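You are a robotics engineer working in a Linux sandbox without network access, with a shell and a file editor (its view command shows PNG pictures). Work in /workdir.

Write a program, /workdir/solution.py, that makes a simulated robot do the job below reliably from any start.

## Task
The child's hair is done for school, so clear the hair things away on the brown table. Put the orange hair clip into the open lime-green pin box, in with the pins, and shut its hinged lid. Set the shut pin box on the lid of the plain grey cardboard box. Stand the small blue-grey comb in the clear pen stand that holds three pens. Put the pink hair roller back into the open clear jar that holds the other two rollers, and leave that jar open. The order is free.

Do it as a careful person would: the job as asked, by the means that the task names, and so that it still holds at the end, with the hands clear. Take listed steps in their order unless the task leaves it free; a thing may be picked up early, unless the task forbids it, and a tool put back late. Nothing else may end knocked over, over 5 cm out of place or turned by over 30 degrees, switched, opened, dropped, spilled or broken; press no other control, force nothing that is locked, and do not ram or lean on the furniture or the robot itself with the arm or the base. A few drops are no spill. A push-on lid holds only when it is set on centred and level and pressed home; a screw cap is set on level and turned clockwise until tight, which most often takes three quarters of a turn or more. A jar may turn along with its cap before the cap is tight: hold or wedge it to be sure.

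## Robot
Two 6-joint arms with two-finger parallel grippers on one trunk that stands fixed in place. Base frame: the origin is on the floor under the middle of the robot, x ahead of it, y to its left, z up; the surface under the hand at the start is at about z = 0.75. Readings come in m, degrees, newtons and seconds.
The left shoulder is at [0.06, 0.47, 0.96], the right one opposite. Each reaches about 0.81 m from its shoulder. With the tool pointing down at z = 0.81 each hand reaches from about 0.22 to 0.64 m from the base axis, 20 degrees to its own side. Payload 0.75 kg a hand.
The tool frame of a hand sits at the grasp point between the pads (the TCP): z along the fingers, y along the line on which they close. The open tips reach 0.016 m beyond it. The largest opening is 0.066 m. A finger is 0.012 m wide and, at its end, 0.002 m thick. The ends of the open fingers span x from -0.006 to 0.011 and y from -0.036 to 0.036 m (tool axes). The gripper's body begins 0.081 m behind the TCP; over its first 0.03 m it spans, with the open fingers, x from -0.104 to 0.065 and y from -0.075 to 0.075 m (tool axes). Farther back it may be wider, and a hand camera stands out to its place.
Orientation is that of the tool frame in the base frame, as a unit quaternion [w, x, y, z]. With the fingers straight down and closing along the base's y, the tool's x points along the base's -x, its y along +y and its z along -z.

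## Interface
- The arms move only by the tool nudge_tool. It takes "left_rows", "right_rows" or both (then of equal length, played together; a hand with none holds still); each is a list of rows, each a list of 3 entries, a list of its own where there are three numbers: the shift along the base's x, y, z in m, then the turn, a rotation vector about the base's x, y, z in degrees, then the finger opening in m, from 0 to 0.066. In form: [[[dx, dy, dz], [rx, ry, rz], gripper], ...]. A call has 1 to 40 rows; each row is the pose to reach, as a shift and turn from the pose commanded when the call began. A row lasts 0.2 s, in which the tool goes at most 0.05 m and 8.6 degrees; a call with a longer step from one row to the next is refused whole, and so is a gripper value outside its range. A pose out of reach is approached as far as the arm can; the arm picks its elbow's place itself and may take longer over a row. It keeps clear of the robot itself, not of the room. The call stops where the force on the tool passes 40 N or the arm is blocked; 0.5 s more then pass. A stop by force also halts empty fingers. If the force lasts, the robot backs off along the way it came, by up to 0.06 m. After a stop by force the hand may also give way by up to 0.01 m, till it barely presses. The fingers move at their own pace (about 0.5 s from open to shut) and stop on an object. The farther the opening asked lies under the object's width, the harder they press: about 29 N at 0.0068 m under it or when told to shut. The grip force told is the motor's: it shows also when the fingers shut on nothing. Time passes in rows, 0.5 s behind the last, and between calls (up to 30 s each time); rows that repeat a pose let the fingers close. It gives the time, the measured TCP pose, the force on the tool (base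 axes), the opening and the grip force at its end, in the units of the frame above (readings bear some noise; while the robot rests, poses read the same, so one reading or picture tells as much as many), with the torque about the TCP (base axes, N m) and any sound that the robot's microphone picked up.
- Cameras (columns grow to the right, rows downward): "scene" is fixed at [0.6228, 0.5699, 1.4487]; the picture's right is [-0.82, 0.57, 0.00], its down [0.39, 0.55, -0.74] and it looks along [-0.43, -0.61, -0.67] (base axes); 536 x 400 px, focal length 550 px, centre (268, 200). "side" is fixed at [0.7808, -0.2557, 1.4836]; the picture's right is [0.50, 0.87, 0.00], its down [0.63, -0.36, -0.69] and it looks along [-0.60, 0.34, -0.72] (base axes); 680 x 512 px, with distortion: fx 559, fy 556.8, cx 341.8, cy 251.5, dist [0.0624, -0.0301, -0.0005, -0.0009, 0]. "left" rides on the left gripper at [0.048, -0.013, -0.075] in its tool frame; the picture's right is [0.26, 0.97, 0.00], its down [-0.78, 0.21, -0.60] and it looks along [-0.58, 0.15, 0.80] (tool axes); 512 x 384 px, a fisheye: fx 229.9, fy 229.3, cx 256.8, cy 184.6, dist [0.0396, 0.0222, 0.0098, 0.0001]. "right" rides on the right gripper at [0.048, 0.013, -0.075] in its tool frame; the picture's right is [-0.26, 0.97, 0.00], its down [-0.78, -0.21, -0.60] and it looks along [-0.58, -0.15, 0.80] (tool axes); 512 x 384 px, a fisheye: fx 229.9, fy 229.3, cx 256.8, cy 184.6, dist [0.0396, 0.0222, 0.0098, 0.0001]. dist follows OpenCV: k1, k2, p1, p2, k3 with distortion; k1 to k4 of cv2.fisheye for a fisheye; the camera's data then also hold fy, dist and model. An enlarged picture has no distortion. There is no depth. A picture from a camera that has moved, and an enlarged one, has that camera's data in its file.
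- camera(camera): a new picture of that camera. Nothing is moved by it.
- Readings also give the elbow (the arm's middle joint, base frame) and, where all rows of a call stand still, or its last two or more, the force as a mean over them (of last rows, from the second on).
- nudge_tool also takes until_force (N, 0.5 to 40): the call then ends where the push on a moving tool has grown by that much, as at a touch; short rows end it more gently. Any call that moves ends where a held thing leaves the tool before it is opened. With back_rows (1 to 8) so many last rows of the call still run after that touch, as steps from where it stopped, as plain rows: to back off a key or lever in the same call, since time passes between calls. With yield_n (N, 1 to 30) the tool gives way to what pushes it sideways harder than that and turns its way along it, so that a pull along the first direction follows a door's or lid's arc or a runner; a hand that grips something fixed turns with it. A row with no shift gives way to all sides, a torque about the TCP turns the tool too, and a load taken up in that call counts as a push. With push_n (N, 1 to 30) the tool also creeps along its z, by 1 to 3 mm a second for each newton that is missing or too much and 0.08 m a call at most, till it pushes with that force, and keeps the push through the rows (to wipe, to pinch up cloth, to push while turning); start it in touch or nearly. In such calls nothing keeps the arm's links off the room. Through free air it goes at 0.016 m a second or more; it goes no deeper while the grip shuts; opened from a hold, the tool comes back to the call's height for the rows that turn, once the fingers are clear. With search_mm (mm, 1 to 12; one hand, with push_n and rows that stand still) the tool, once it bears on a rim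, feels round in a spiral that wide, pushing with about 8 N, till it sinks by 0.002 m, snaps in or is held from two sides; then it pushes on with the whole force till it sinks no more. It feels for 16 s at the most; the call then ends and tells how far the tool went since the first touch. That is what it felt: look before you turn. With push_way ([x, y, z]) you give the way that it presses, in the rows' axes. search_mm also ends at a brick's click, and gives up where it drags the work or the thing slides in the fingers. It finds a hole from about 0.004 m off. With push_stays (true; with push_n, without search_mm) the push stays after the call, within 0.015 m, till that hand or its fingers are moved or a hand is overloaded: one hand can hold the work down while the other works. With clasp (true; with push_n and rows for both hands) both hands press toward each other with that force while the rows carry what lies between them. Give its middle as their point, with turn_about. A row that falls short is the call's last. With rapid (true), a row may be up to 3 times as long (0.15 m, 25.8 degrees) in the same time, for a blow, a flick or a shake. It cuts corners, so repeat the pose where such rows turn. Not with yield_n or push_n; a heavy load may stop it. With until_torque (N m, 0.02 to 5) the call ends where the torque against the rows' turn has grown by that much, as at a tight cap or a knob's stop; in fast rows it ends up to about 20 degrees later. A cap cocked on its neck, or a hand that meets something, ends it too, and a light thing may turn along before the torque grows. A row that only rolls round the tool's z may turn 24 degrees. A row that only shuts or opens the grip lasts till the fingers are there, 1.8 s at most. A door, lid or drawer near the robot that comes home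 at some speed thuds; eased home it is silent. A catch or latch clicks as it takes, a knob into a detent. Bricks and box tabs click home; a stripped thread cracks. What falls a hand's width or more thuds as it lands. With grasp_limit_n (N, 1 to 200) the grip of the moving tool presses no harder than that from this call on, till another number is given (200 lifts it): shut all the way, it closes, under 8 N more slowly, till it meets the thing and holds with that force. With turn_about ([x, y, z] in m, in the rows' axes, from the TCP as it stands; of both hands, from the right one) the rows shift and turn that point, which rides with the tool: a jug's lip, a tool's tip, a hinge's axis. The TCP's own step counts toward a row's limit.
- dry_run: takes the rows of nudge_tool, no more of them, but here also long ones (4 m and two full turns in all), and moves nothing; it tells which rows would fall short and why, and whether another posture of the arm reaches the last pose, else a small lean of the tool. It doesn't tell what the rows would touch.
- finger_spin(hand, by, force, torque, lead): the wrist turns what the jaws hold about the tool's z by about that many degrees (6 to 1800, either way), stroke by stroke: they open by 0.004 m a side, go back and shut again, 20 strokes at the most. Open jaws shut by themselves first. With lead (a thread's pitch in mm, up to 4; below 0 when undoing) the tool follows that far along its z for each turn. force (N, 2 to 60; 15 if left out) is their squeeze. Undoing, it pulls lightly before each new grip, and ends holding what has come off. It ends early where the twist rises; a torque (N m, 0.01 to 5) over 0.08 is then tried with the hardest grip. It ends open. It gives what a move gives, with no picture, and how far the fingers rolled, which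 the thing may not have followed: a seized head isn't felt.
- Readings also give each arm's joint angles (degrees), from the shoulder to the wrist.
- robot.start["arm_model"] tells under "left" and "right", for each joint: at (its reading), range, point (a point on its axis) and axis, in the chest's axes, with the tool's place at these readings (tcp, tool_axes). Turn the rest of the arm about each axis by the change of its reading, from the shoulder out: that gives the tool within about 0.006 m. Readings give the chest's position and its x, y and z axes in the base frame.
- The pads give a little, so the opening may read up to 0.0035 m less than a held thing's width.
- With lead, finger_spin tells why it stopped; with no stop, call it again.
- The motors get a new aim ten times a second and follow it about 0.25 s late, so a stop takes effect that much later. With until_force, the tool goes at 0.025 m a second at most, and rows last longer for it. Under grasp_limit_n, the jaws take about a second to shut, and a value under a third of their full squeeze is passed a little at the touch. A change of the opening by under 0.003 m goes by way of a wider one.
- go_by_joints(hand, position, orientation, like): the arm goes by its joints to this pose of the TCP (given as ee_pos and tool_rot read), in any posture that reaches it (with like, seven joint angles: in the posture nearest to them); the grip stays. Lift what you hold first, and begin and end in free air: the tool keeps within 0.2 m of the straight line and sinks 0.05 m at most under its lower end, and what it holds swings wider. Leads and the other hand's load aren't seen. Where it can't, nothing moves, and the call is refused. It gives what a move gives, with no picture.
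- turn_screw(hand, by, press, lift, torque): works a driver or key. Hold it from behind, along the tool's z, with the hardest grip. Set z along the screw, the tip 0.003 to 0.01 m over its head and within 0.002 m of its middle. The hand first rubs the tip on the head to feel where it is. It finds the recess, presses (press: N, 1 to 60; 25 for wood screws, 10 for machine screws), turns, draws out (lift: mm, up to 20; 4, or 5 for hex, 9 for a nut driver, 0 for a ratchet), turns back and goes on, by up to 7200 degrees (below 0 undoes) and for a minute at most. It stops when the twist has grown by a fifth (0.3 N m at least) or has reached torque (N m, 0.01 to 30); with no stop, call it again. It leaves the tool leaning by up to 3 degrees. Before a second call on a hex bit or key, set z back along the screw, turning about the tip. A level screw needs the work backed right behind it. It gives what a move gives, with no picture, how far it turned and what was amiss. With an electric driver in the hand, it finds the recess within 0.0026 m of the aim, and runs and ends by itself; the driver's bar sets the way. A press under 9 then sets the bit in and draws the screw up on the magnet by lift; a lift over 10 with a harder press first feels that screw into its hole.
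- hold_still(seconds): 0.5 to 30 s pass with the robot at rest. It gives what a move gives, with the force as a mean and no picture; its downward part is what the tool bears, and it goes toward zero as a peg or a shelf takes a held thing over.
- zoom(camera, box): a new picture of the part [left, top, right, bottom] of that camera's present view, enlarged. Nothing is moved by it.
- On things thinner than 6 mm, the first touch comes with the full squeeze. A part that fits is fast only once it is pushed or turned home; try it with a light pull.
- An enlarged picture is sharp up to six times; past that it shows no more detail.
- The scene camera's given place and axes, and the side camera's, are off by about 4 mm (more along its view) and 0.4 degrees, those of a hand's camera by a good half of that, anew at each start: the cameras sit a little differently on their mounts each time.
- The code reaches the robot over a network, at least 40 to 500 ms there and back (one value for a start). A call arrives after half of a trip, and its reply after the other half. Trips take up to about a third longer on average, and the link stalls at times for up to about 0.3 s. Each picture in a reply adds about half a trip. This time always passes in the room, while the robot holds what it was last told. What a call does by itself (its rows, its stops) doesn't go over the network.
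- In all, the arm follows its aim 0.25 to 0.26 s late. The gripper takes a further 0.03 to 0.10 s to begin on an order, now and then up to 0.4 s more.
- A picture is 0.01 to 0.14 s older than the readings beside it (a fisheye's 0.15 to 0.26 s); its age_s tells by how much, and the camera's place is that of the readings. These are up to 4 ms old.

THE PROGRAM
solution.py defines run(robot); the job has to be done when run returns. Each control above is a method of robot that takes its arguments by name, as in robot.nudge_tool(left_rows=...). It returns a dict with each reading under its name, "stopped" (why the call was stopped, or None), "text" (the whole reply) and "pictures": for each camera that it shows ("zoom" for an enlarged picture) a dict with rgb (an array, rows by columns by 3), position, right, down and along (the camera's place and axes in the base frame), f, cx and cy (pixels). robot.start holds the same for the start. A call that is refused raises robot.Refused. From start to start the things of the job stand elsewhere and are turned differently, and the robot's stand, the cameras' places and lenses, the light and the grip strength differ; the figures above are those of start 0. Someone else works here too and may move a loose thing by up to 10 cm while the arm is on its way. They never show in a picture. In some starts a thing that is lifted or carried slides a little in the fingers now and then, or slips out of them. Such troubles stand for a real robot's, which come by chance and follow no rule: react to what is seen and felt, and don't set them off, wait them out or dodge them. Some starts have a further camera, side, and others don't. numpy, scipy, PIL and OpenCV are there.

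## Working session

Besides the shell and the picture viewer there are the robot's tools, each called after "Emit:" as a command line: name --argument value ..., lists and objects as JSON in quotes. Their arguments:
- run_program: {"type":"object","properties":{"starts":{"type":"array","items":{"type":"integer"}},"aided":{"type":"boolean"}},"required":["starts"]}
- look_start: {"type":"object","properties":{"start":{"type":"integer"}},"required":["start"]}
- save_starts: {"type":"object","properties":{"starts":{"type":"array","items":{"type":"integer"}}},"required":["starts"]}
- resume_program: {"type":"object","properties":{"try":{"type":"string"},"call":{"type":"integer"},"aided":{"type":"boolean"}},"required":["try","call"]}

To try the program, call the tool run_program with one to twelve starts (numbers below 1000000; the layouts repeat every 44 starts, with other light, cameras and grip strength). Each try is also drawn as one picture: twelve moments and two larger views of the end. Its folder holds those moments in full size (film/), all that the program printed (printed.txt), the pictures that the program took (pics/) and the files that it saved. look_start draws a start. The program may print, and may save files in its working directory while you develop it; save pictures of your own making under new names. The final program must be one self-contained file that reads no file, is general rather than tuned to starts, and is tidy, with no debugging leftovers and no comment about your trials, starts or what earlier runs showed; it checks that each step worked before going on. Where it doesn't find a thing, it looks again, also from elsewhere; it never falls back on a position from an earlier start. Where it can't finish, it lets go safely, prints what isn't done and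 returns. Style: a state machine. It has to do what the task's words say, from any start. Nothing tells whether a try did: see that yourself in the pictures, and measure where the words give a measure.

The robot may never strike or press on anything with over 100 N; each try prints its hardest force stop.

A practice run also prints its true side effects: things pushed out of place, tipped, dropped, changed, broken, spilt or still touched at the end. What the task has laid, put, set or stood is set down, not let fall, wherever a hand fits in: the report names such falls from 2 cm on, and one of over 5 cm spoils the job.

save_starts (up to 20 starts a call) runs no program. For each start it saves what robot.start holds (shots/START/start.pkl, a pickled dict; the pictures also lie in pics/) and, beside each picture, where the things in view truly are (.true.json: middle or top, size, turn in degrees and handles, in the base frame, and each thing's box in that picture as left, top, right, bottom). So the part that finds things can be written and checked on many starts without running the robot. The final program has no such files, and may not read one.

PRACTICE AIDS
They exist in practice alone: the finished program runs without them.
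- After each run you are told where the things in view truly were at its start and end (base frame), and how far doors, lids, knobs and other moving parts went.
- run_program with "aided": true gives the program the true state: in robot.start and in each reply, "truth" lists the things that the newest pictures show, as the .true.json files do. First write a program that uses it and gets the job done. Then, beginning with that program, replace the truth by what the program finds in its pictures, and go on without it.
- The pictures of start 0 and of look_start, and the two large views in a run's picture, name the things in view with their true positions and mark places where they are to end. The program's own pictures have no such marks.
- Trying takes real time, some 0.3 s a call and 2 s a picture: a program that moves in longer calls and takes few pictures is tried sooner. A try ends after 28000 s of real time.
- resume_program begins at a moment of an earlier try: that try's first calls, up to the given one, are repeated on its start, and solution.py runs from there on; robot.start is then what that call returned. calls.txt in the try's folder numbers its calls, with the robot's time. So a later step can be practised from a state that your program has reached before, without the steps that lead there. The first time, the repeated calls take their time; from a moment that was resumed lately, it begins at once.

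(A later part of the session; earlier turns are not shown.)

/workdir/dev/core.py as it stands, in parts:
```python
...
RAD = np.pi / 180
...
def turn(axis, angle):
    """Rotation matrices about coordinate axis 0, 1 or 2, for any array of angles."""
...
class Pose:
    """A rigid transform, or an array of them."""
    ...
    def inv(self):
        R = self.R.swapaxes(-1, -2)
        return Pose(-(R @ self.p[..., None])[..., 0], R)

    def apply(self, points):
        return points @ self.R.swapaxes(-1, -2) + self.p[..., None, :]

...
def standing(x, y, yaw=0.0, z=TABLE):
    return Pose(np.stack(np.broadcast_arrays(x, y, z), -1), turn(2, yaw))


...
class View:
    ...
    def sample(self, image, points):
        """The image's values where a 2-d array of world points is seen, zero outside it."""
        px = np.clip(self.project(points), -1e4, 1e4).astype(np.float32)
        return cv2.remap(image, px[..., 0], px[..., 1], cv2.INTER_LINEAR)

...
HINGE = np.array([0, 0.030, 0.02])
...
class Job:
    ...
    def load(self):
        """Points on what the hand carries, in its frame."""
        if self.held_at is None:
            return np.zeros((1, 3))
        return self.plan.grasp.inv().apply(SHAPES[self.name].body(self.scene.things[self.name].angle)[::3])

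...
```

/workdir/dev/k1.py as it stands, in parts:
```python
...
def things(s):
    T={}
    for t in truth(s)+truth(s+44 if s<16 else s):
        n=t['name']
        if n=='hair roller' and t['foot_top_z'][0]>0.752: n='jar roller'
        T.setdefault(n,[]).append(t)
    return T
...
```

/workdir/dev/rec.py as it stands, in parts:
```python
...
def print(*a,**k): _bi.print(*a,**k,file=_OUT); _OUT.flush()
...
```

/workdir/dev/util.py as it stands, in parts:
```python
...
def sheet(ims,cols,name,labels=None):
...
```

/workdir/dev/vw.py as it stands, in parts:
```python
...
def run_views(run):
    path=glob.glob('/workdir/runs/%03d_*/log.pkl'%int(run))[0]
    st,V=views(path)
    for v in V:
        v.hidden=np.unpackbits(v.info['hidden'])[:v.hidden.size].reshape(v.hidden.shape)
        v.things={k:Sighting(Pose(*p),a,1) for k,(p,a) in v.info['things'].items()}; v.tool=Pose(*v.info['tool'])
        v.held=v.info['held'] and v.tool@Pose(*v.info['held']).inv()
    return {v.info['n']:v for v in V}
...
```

View /workdir/v/a.png

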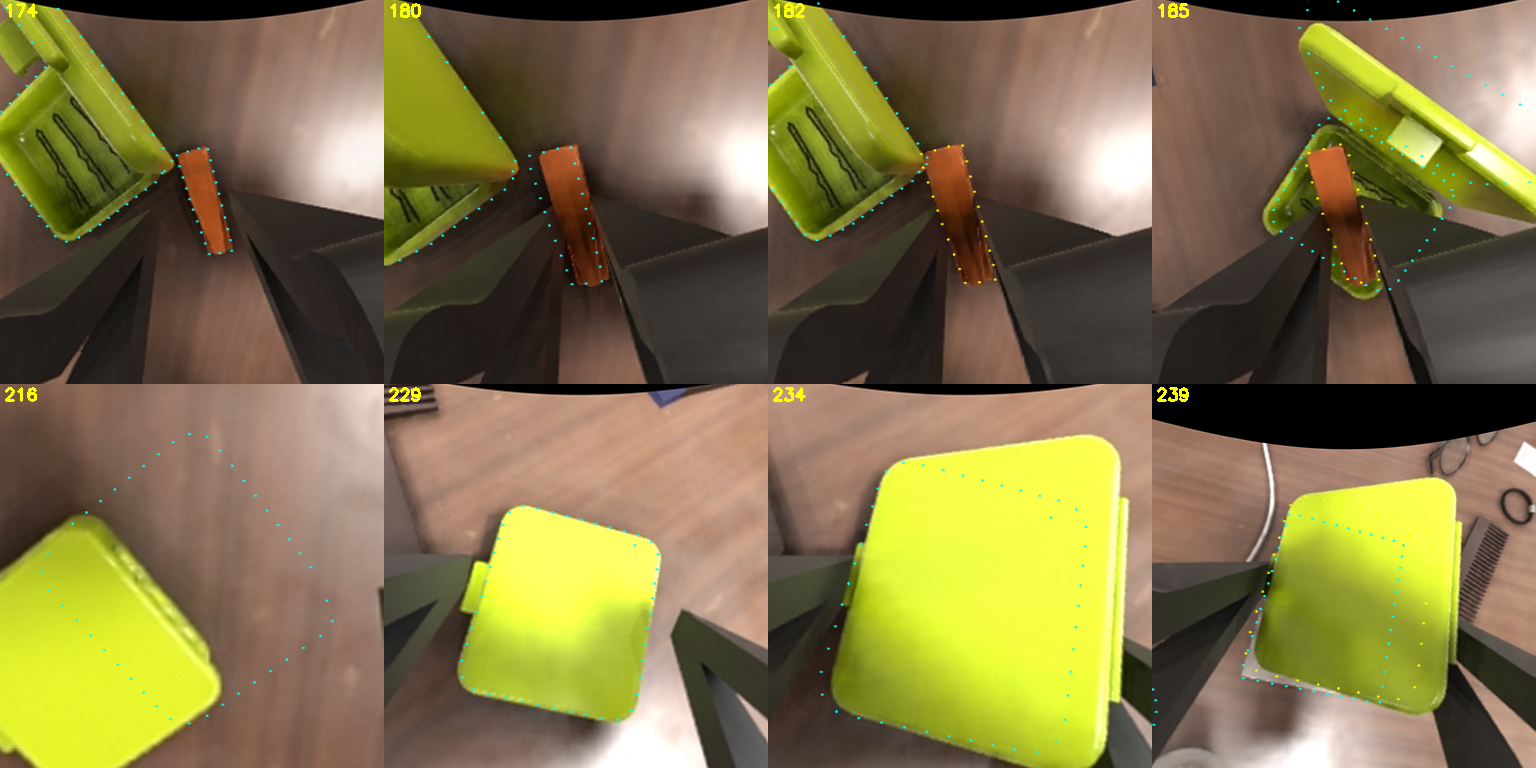

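```bash
cd /workdir/dev; cat > m1.py <<'E'
from vw import *
L=[l for l in pickle.load(open('/workdir/runs/017_start0/log.pkl','rb')) if l[0]!='note']
for i in (182,183,184,185,210,211,212,213,214,216):
    n,k,r=L[i]; print(i,n,[(t['name'],t['centre']) for t in r.get('truth',[]) if t['name'] in('pin box','pin box lid')],r.get('heard'))
V=run_views(17); ims=[];lab=[]
def ortho(v,P,a,b,o):
    g=(np.arange(360)-179.5)*0.00025; X=P.apply((np.array(o)+g[None,:,None]*np.array(a)-g[:,None,None]*np.array(b)).reshape(-1,3)).reshape(360,360,3)
    im=v.sample(v.rgb,X)
    for k in range(-40,41,10):
        c=int(180+k*4); im[c,::4]=(255,0,255) if k==0 else 0; im[::4,c]=(255,0,255) if k==0 else 0
    return im
S=V[229].things['pin box'].pose; S=S@standing(0,0,np.pi,0)
for n in (219,225,229): ims.append(ortho(V[n],S,[1,0,0],[0,1,0],[0,0,0.023])); lab.append('%d %s'%(n,np.round((S.inv()@V[n].pose).p*1e3)))
ims.append(ortho(V[216],S,[1,0,0],[0,1,0],[0,0,0.023])); lab.append('216 %s'%np.round((S.inv()@V[216].pose).p*1e3))
B=V[204].things['pin box'].pose; Ld=B@Pose(HINGE,turn(0,-100.5*RAD))
for n in (188,197,200,204): ims.append(ortho(V[n],Ld,[1,0,0],[0,0,1],[0,-0.060,0])); lab.append('%d %s'%(n,np.round((Ld.inv()@V[n].pose).p*1e3)))
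sheet(ims,4,'../v/a.png',lab)
E
python3 m1.py
```

```text
182 camera [('pin box', [0.398, -0.107, 0.76]), ('pin box lid', [0.371, -0.135, 0.799])] None
183 nudge_tool [('pin box', [0.402, -0.104, 0.76]), ('pin box lid', [0.373, -0.13, 0.799])] None
184 nudge_tool [('pin box', [0.402, -0.104, 0.76]), ('pin box lid', [0.373, -0.13, 0.799])] None
185 camera [('pin box', [0.402, -0.104, 0.76]), ('pin box lid', [0.373, -0.13, 0.799])] None
210 nudge_tool [('pin box', [0.402, -0.104, 0.76]), ('pin box lid', [0.373, -0.13, 0.799])] None
211 nudge_tool [('pin box', [0.434, -0.078, 0.76]), ('pin box lid', [0.428, -0.083, 0.791])] None
212 nudge_tool [('pin box', [0.433, -0.078, 0.76]), ('pin box lid', [0.434, -0.078, 0.774])] click
213 nudge_tool [('pin box', [0.433, -0.079, 0.76]), ('pin box lid', [0.433, -0.079, 0.774])] None
214 nudge_tool [('pin box', [0.433, -0.079, 0.76]), ('pin box lid', [0.433, -0.079, 0.774])] None
216 camera [('pin box', [0.433, -0.079, 0.76]), ('pin box lid', [0.433, -0.079, 0.774])] None
```

View /workdir/v/a.png

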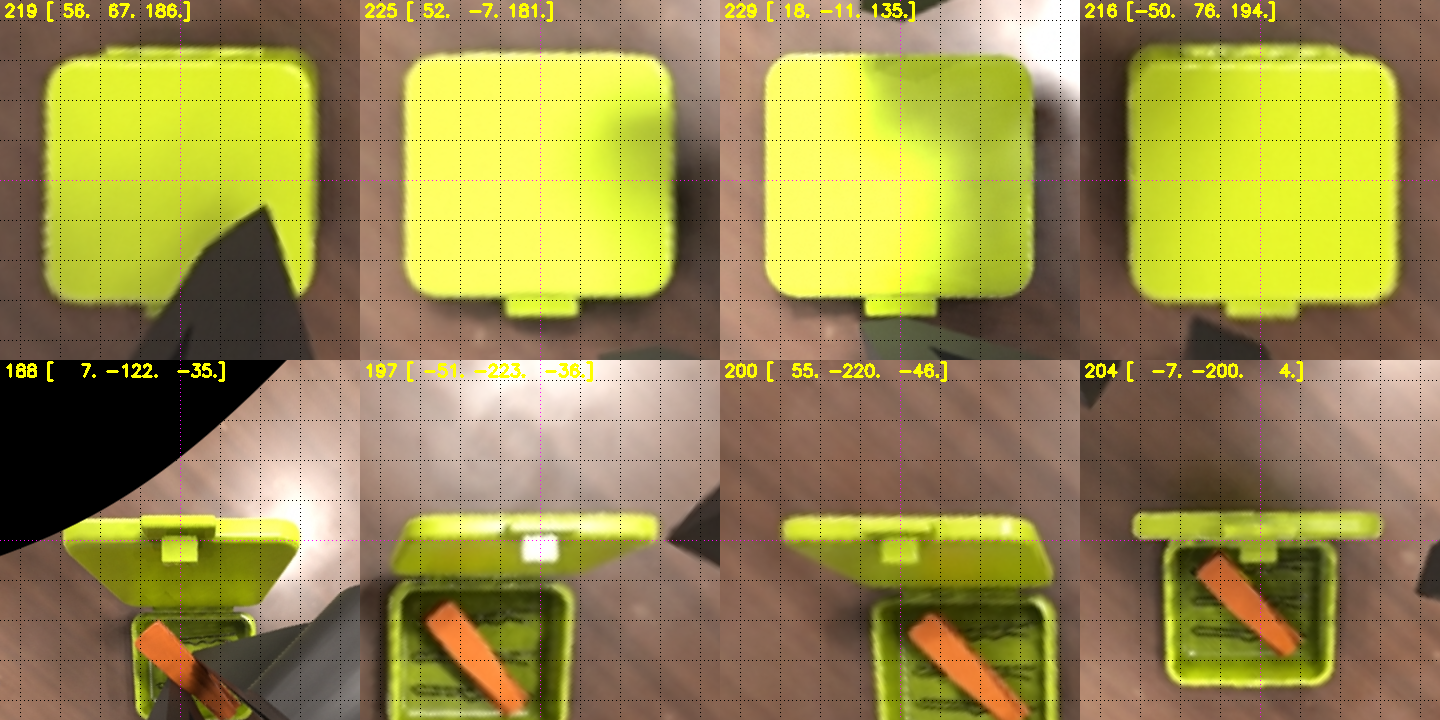

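```bash
cd /workdir; wc -l src/*.py dev/*.py; cat src/10_base.py src/20_view.py
```

```text
   116 src/10_base.py
   245 src/20_view.py
   246 src/30_arm.py
   132 src/40_things.py
   162 src/50_sight.py
   274 src/60_plan.py
   141 src/70_scene.py
   392 src/80_job.py
    20 dev/a1.py
    32 dev/a2.py
    15 dev/a3.py
     7 dev/build.py
    29 dev/c1.py
    42 dev/cam.py
  1708 dev/core.py
    44 dev/dims.py
    16 dev/dims2.py
    13 dev/ed.py
    36 dev/ex.py
    17 dev/f1.py
    45 dev/f2.py
    27 dev/k1.py
    31 dev/k2.py
    16 dev/k3.py
    23 dev/kin.py
    40 dev/lg.py
   116 dev/loc.py
    17 dev/m1.py
    18 dev/prof.py
    28 dev/rec.py
    40 dev/reloc.py
    27 dev/s1.py
    13 dev/s2.py
    11 dev/s3.py
    17 dev/t1.py
    18 dev/t10.py
    14 dev/t11.py
    12 dev/t12.py
    37 dev/t2.py
    21 dev/t3.py
    21 dev/t4.py
     7 dev/t5.py
    17 dev/t6.py
    11 dev/t7.py
    12 dev/t8.py
    17 dev/t9.py
    19 dev/util.py
    29 dev/vw.py
    57 dev/x_collect.py
     6 dev/x_one.py
    32 dev/x_servo.py
    17 dev/x_servo2.py
    75 dev/x_trace.py
  4578 total
import copy
import itertools
from collections import Counter, namedtuple

import cv2
import numpy as np
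from scipy.ndimage import binary_fill_holes, gaussian_filter1d, minimum_filter1d
from scipy.spatial import cKDTree
from scipy.spatial.transform import Rotation

TABLE = 0.75
UP = np.array([0.0, 0.0, 1.0])
DOWNWARD = np.diag([-1.0, 1.0, -1.0])
RAD = np.pi / 180


class Trouble(Exception):
    """A step did not work out; the state machine decides what to try next."""


# ---------------------------------------------------------------- geometry

def turn(axis, angle):
    """Rotation matrices about coordinate axis 0, 1 or 2, for any array of angles."""
    angle = np.asarray(angle, float)
    i, j = (axis + 1) % 3, (axis + 2) % 3
    R = np.zeros(angle.shape + (3, 3))
    R[..., axis, axis] = 1
    R[..., i, i] = R[..., j, j] = np.cos(angle)
    R[..., j, i] = np.sin(angle)
    R[..., i, j] = -R[..., j, i]
    return R


def from_rotvec(v):
    return Rotation.from_rotvec(v).as_matrix()


def to_rotvec(R):
    return Rotation.from_matrix(R).as_rotvec()


def wrap(angle):
    return (angle + np.pi) % (2 * np.pi) - np.pi


def norm(v):
    return np.linalg.norm(v, axis=-1)


def unit(v):
    return v / (norm(v)[..., None] + 1e-12)


def blur(image, sigma):
    return cv2.GaussianBlur(image, (0, 0), sigma)


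def grid(*axes):
    """Every combination of the given values, one a row."""
    return np.stack(np.meshgrid(*axes, indexing="ij"), -1).reshape(-1, len(axes)).astype(float)


class Pose:
    """A rigid transform, or an array of them."""

    def __init__(self, p=(0, 0, 0), R=np.eye(3)):
        p, R = np.asarray(p, float), np.asarray(R, float)
        shape = np.broadcast_shapes(p.shape[:-1], R.shape[:-2])
        self.p, self.R = np.broadcast_to(p, shape + (3,)), np.broadcast_to(R, shape + (3, 3))

    def __matmul__(self, other):
        return Pose(self.p + (self.R @ other.p[..., None])[..., 0], self.R @ other.R)

    def __getitem__(self, index):
        return Pose(self.p[index], self.R[index])

    def __len__(self):
        return len(self.p)

    def inv(self):
        R = self.R.swapaxes(-1, -2)
        return Pose(-(R @ self.p[..., None])[..., 0], R)

    def apply(self, points):
        return points @ self.R.swapaxes(-1, -2) + self.p[..., None, :]

    def shifted(self, by):
        return Pose(self.p + by, self.R)

    def nudged(self, step):
        """Shifted by step[:3] and turned about its own origin by the rotation vector step[3:]."""
        return Pose(self.p + step[..., :3], from_rotvec(step[..., 3:]) @ self.R)

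    def step_to(self, other):
        return np.concatenate([other.p - self.p, to_rotvec(other.R @ self.R.swapaxes(-1, -2))], -1)

    @property
    def yaw(self):
        return np.arctan2(self.R[..., 1, 0], self.R[..., 0, 0])


def standing(x, y, yaw=0.0, z=TABLE):
    return Pose(np.stack(np.broadcast_arrays(x, y, z), -1), turn(2, yaw))


def upright(pose):
    return abs(pose.R[2, 2]) > 0.7


def kalman(x, P, H, innovation, noise):
    gain = P @ H.T @ np.linalg.inv(H @ P @ H.T + noise)
    P = P - gain @ H @ P
    return x + gain @ innovation, (P + P.T) / 2


# ---------------------------------------------------------------- pictures

class View:
    """A picture with its lens and its camera's pose."""

    def __init__(self, picture):
        self.rgb = picture["rgb"]
        u, _, vt = np.linalg.svd(np.array([picture[k] for k in ("right", "down", "along")], float).T)
        self.pose = Pose(picture["position"], u @ vt)
        self.f = np.array([picture["f"], picture.get("fy", picture["f"])], float)
        self.c = np.array([picture["cx"], picture["cy"]], float) - 0.5
        self.lens = picture.get("model")
        self.k = np.array(picture.get("dist", ()), float)
        self.hidden = np.zeros(self.rgb.shape[:2], np.uint8)
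        self.wood = None
        self.cues = {}

    def at(self, pose):
        view = copy.copy(self)
        view.pose = pose
        return view

    def pixels(self, X):
        """Pixels of points given in the camera's frame."""
        if self.lens == "fisheye":
            r = np.hypot(X[..., 0], X[..., 1]) + 1e-12
            t = np.minimum(np.arctan2(r, X[..., 2]), 1.6)
            u = X[..., :2] * (t * np.polyval(np.r_[self.k[::-1], 1], t * t) / r)[..., None]
        else:
            u = X[..., :2] / np.maximum(X[..., 2:], 1e-4)
            if self.lens:
                k1, k2, p1, p2, k3 = self.k
                x, y = np.clip(u[..., 0], -1.2, 1.2), np.clip(u[..., 1], -1.2, 1.2)
                r2 = x * x + y * y
                g = 1 + r2 * (k1 + r2 * (k2 + r2 * k3))
                u = np.stack([x * g + 2 * p1 * x * y + p2 * (r2 + 2 * x * x),
                              y * g + p1 * (r2 + 2 * y * y) + 2 * p2 * x * y], -1)
        return u * self.f + self.c

    def project(self, points):
        return self.pixels((points - self.pose.p) @ self.pose.R)

    def sample(self, image, points):
        """The image's values where a 2-d array of world points is seen, zero outside it."""
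        px = np.clip(self.project(points), -1e4, 1e4).astype(np.float32)
        return cv2.remap(image, px[..., 0], px[..., 1], cv2.INTER_LINEAR)

    def hide(self, points):
        """Marks the outline of these points as covered."""
        px = self.project(points[(points - self.pose.p) @ self.pose.R[:, 2] > 0.002])
        if len(px) > 2:
            cv2.fillConvexPoly(self.hidden, cv2.convexHull(np.int32(np.clip(px, -3000, 3000))), 1)

    def find_wood(self):
        """The table's typical colour in this picture, against which all colours are judged."""
        spots = grid(np.arange(0.25, 0.7, 0.006), np.arange(-0.3, 0.4, 0.006), [TABLE]).reshape(75, -1, 3)
        colours = self.sample(blur(self.rgb, 1) * (1 - self.hidden[..., None]), spots).reshape(-1, 3)
        colours = np.float32(colours[colours.min(1) > 25])
        self.wood = np.float32([125, 97, 82])
        if len(colours) > 50:
            by_redness = colours[np.argsort(colours[:, 0] / colours[:, 1])]
            self.wood = np.median(by_redness[int(0.55 * len(colours)):int(0.85 * len(colours))], 0)

    def relative(self, smooth=0.6):
        """Red, green and blue, each relative to the table's."""
        if self.wood is None:
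            self.find_wood()
        return (blur(self.rgb.astype(np.float32), smooth) + 1) / self.wood

    def tones(self, smooth=0.6):
        """Log brightness, red over green and green over blue."""
        L = np.log(self.relative(smooth))
        return L.mean(-1), L[..., 0] - L[..., 1], L[..., 1] - L[..., 2]

    def shown(self):
        return 1 - cv2.dilate(self.hidden, np.ones((3, 3), np.uint8))

    def cue(self, function):
        """A function of the whole picture, worked out once."""
        if function not in self.cues:
            self.cues[function] = np.float32(function(self))
        return self.cues[function]

    def bare(self):
        """Pixels that look like the bare table."""
        light, rg, gb = self.tones()
        return (light > -0.55) & (light < 0.45) & (rg > -0.16) & (rg < 0.22) & (np.abs(gb) < 0.15) & (self.hidden == 0)


class TableMap:
    """A top view of the table's wood grain; matching a picture to it tells where its camera truly is."""

    ORIGIN = np.array([0.1, -0.55])
    SHAPE = (850, 1200)
    CELL = 0.001

    def __init__(self):
        self.total = np.zeros(self.SHAPE, np.float32)
        self.weight = np.zeros(self.SHAPE, np.float32)
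        self.grain = np.zeros(self.SHAPE, np.float32)
        self.top = np.zeros(self.SHAPE, np.uint8)
        self.random = np.random.default_rng(0)

    def _window(self, view):
        height = view.pose.p[2] - TABLE
        middle = view.pose.p[:2] + view.pose.R[:2, 2] * height
        reach = min(0.1 + 1.2 * height, 0.3 + 0.15 * height)
        low, high = (np.clip((middle + s * reach - self.ORIGIN) / self.CELL, lo, np.array(self.SHAPE) - 60 + lo)
                     .astype(int) // 2 * 2 for s, lo in ((-1, 0), (1, 60)))
        return slice(low[0], high[0]), slice(low[1], high[1])

    @staticmethod
    def _texture(view):
        bare = cv2.erode(view.bare().astype(np.uint8), np.ones((3, 3), np.uint8), borderValue=0)
        grey = np.log(view.rgb.astype(np.float32) @ np.float32([0.4, 0.45, 0.15]) + 5)
        return np.dstack([grey, bare.astype(np.float32)])

    def _flatten(self, view, texture, window):
        """The picture's grain on the map's cells: band-passed, of even contrast, with its weight."""
        xs, ys = (self.ORIGIN[i] + self.CELL * np.arange(window[i].start, window[i].stop) for i in (0, 1))
        points = grid(xs, ys, [TABLE]).reshape(len(xs), len(ys), 3)
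        grey, bare = view.sample(texture, points).transpose(2, 0, 1)
        footprint = ((points - view.pose.p) ** 2).sum(-1) / (view.pose.p[2] - TABLE) / view.f[0]
        mask = ((bare > 0.99) & (footprint < 0.004)).astype(np.float32)
        wide = blur(mask, 5)
        grain = blur(grey * mask, 1) / (blur(mask, 1) + 1e-4) - blur(grey * mask, 5) / (wide + 1e-4)
        mask *= wide > 0.5
        contrast = np.sqrt(blur(grain * grain * mask, 7.5) / (blur(mask, 7.5) + 1e-4) + 0.008 ** 2)
        weight = (mask / (1 + (footprint / 0.0018) ** 2)).astype(np.float32)
        return (np.clip(grain / contrast, -3, 3) * mask).astype(np.float32), weight, points

    def add(self, view):
        grain, weight, points = self._flatten(view, self._texture(view), tuple(slice(0, n) for n in self.SHAPE))
        brown = view.sample(np.float32(view.bare() & (view.tones(1.5)[1] > -0.07)), points) > 0.9
        brown = cv2.morphologyEx(np.uint8(brown & (weight > 0)), cv2.MORPH_OPEN, np.ones((13, 13), np.uint8))
        _, labels, stats, _ = cv2.connectedComponentsWithStats(brown)
        if len(stats) < 2:
            return
        large = np.isin(labels, 1 + np.flatnonzero(stats[1:, 4] > 0.25 * stats[1:, 4].max()))
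        top = cv2.fillConvexPoly(np.zeros(self.SHAPE, np.uint8), cv2.convexHull(cv2.findNonZero(np.uint8(large))), 1)
        cv2.fillConvexPoly(self.top, cv2.convexHull(cv2.findNonZero(self.top | top)), 1)
        weight *= cv2.erode(top, np.ones((7, 7), np.uint8))
        self.total += grain * weight
        self.weight += weight
        self.grain = self.total / (self.weight + 0.1)

    def covers(self, spots, margin):
        """Which spots lie on the table's top, that far from its edge."""
        inside = cv2.distanceTransform(self.top, cv2.DIST_L2, 3) * self.CELL
        i, j = np.clip((spots - self.ORIGIN) / self.CELL, 0, np.array(self.SHAPE) - 1).astype(int).T
        return inside[i, j] > margin

    def _search(self, view, texture, spread):
        """The likeliest camera pose, from the match scores of many small patches."""
        window = self._window(view)
        grain, weight, points = (a[::2, ::2] for a in self._flatten(view, texture, window))
        half, far = 10, 28
        padded = np.pad(self.grain[::2, ::2], far + half)
        scores, centres = [], []
        for i in range(half, grain.shape[0] - half, half + 2):
            for j in range(half, grain.shape[1] - half, half + 2):
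                patch = np.s_[i - half:i + half + 1, j - half:j + half + 1]
                if (weight[patch] > 0).mean() < 0.5:
                    continue
                a, b, size = window[0].start // 2 + i, window[1].start // 2 + j, 2 * (far + half) + 1
                score = cv2.matchTemplate(padded[a:a + size, b:b + size], grain[patch] * weight[patch], cv2.TM_CCORR)
                score[[0, -1]] = score[:, [0, -1]] = 0
                scores.append(cv2.resize(score, None, fx=2, fy=2, interpolation=cv2.INTER_CUBIC))
                centres.append(points[i, j])
        if len(scores) < 8:
            return view.pose
        scores, centres = np.array(scores), np.float32(centres)
        rays = np.float32(centres - view.pose.p).T

        def rate(steps):
            d = np.float32(from_rotvec(steps[:, 3:])) @ rays
            eye = np.float32(view.pose.p + steps[:, :3])
            run = (TABLE - eye[:, 2:]) / np.minimum(d[:, 2], -1e-3)
            u, v = (np.clip((eye[:, k:k + 1] + d[:, k] * run - centres[:, k]) / self.CELL + 2 * far + 1,
                            0, 4 * far + 1).astype(np.int32) for k in (0, 1))
            return scores[np.arange(len(scores)), u, v].sum(1)

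        tries = 6 if np.trace(spread[3:, 3:]) > (1.5 * RAD) ** 2 else 1
        steps = self.random.multivariate_normal(np.zeros(6), spread, (tries, 5000))
        rating, steps = np.concatenate([rate(s) for s in steps]), steps.reshape(-1, 6)
        height = view.pose.p[2] - TABLE
        for keep, kids, scale in ((50 * tries, 20, 1), (25 * tries, 30, 0.7), (10 * tries, 50, 0.4), (10, 100, 0.2)):
            steps = steps[np.argsort(-rating)[:keep]]
            noise = self.random.normal(size=(keep, kids, 6)) * [0.002, 0.002, 0.003, 0.012, 0.012, 0.012] * scale
            noise[..., :2] += noise[..., [4, 3]] * [0.9 * height, -0.9 * height]
            noise[:, 0] = 0
            steps = steps[:, None] + noise
            rating = rate(steps.reshape(-1, 6)).reshape(keep, kids)
            steps, rating = steps[np.arange(keep), rating.argmax(1)], rating.max(1)
        return view.pose.nudged(steps[rating.argmax()])

    def _align(self, view, texture):
        """Dense alignment; gives the pose, its covariance and how well the grain agrees."""
        window = self._window(view)
        known, trust = self.grain[window], self.weight[window] / (self.weight[window] + 0.3)
        for _ in range(6):
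            grain, weight, points = self._flatten(view, texture, window)
            agree = blur(grain * known, 8) / np.sqrt(blur(grain * grain, 8) * blur(known * known, 8) + 1e-3)
            both = cv2.erode((weight * trust > 0).astype(np.uint8), np.ones((3, 3), np.uint8))
            w = weight * trust * both * np.clip(agree, 0, 1) ** 2
            use = w > 0.01
            use[1::2] = False
            if use.sum() < 1000:
                return view.pose, None, 0.0
            d, w = points[use] - view.pose.p, w[use][:, None]

            def slopes(image):
                gx, gy = (g[use] / self.CELL for g in np.gradient(image))
                g = np.stack([gx, gy, -(gx * d[:, 0] + gy * d[:, 1]) / d[:, 2]], -1)
                return np.hstack([g, np.cross(d, g)])

            A, B = slopes(known), slopes(grain)
            H = (A * w).T @ B
            H = (H + H.T) / 2
            if np.linalg.eigvalsh(H)[0] <= 0:
                return view.pose, None, 0.0
            step = np.linalg.solve(H, ((A + B) / 2 * w).T @ (grain - known)[use])
            view = view.at(view.pose.nudged(step))
            if norm(step[:3]) < 2e-4 and norm(step[3:]) < 1e-3:
                break
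        w = weight * (trust > 0.2)
        match = (grain * known * w).sum() / np.sqrt((grain * grain * w).sum() * (known * known * w).sum() + 1e-9)
        return view.pose, 4 * np.linalg.inv(H), match

    def locate(self, view, spread):
        """The camera's true pose and its covariance, or None where the grain doesn't match."""
        texture = self._texture(view)
        best = (None, None, 0.45)
        for widen in (1.5, 2.5, 4):
            floor = np.diag([0.001 ** 2] * 3 + [(0.3 * RAD) ** 2] * 3)
            found = self._align(view.at(self._search(view, texture, widen * (spread + floor))), texture)
            if found[2] > best[2]:
                best = found
            if best[2] > 0.6:
                break
        self.match = best[2]
        self.found = best[0] is not None and (best[0].p, best[0].R, best[1])
        return None if best[0] is None else best[:2]
```

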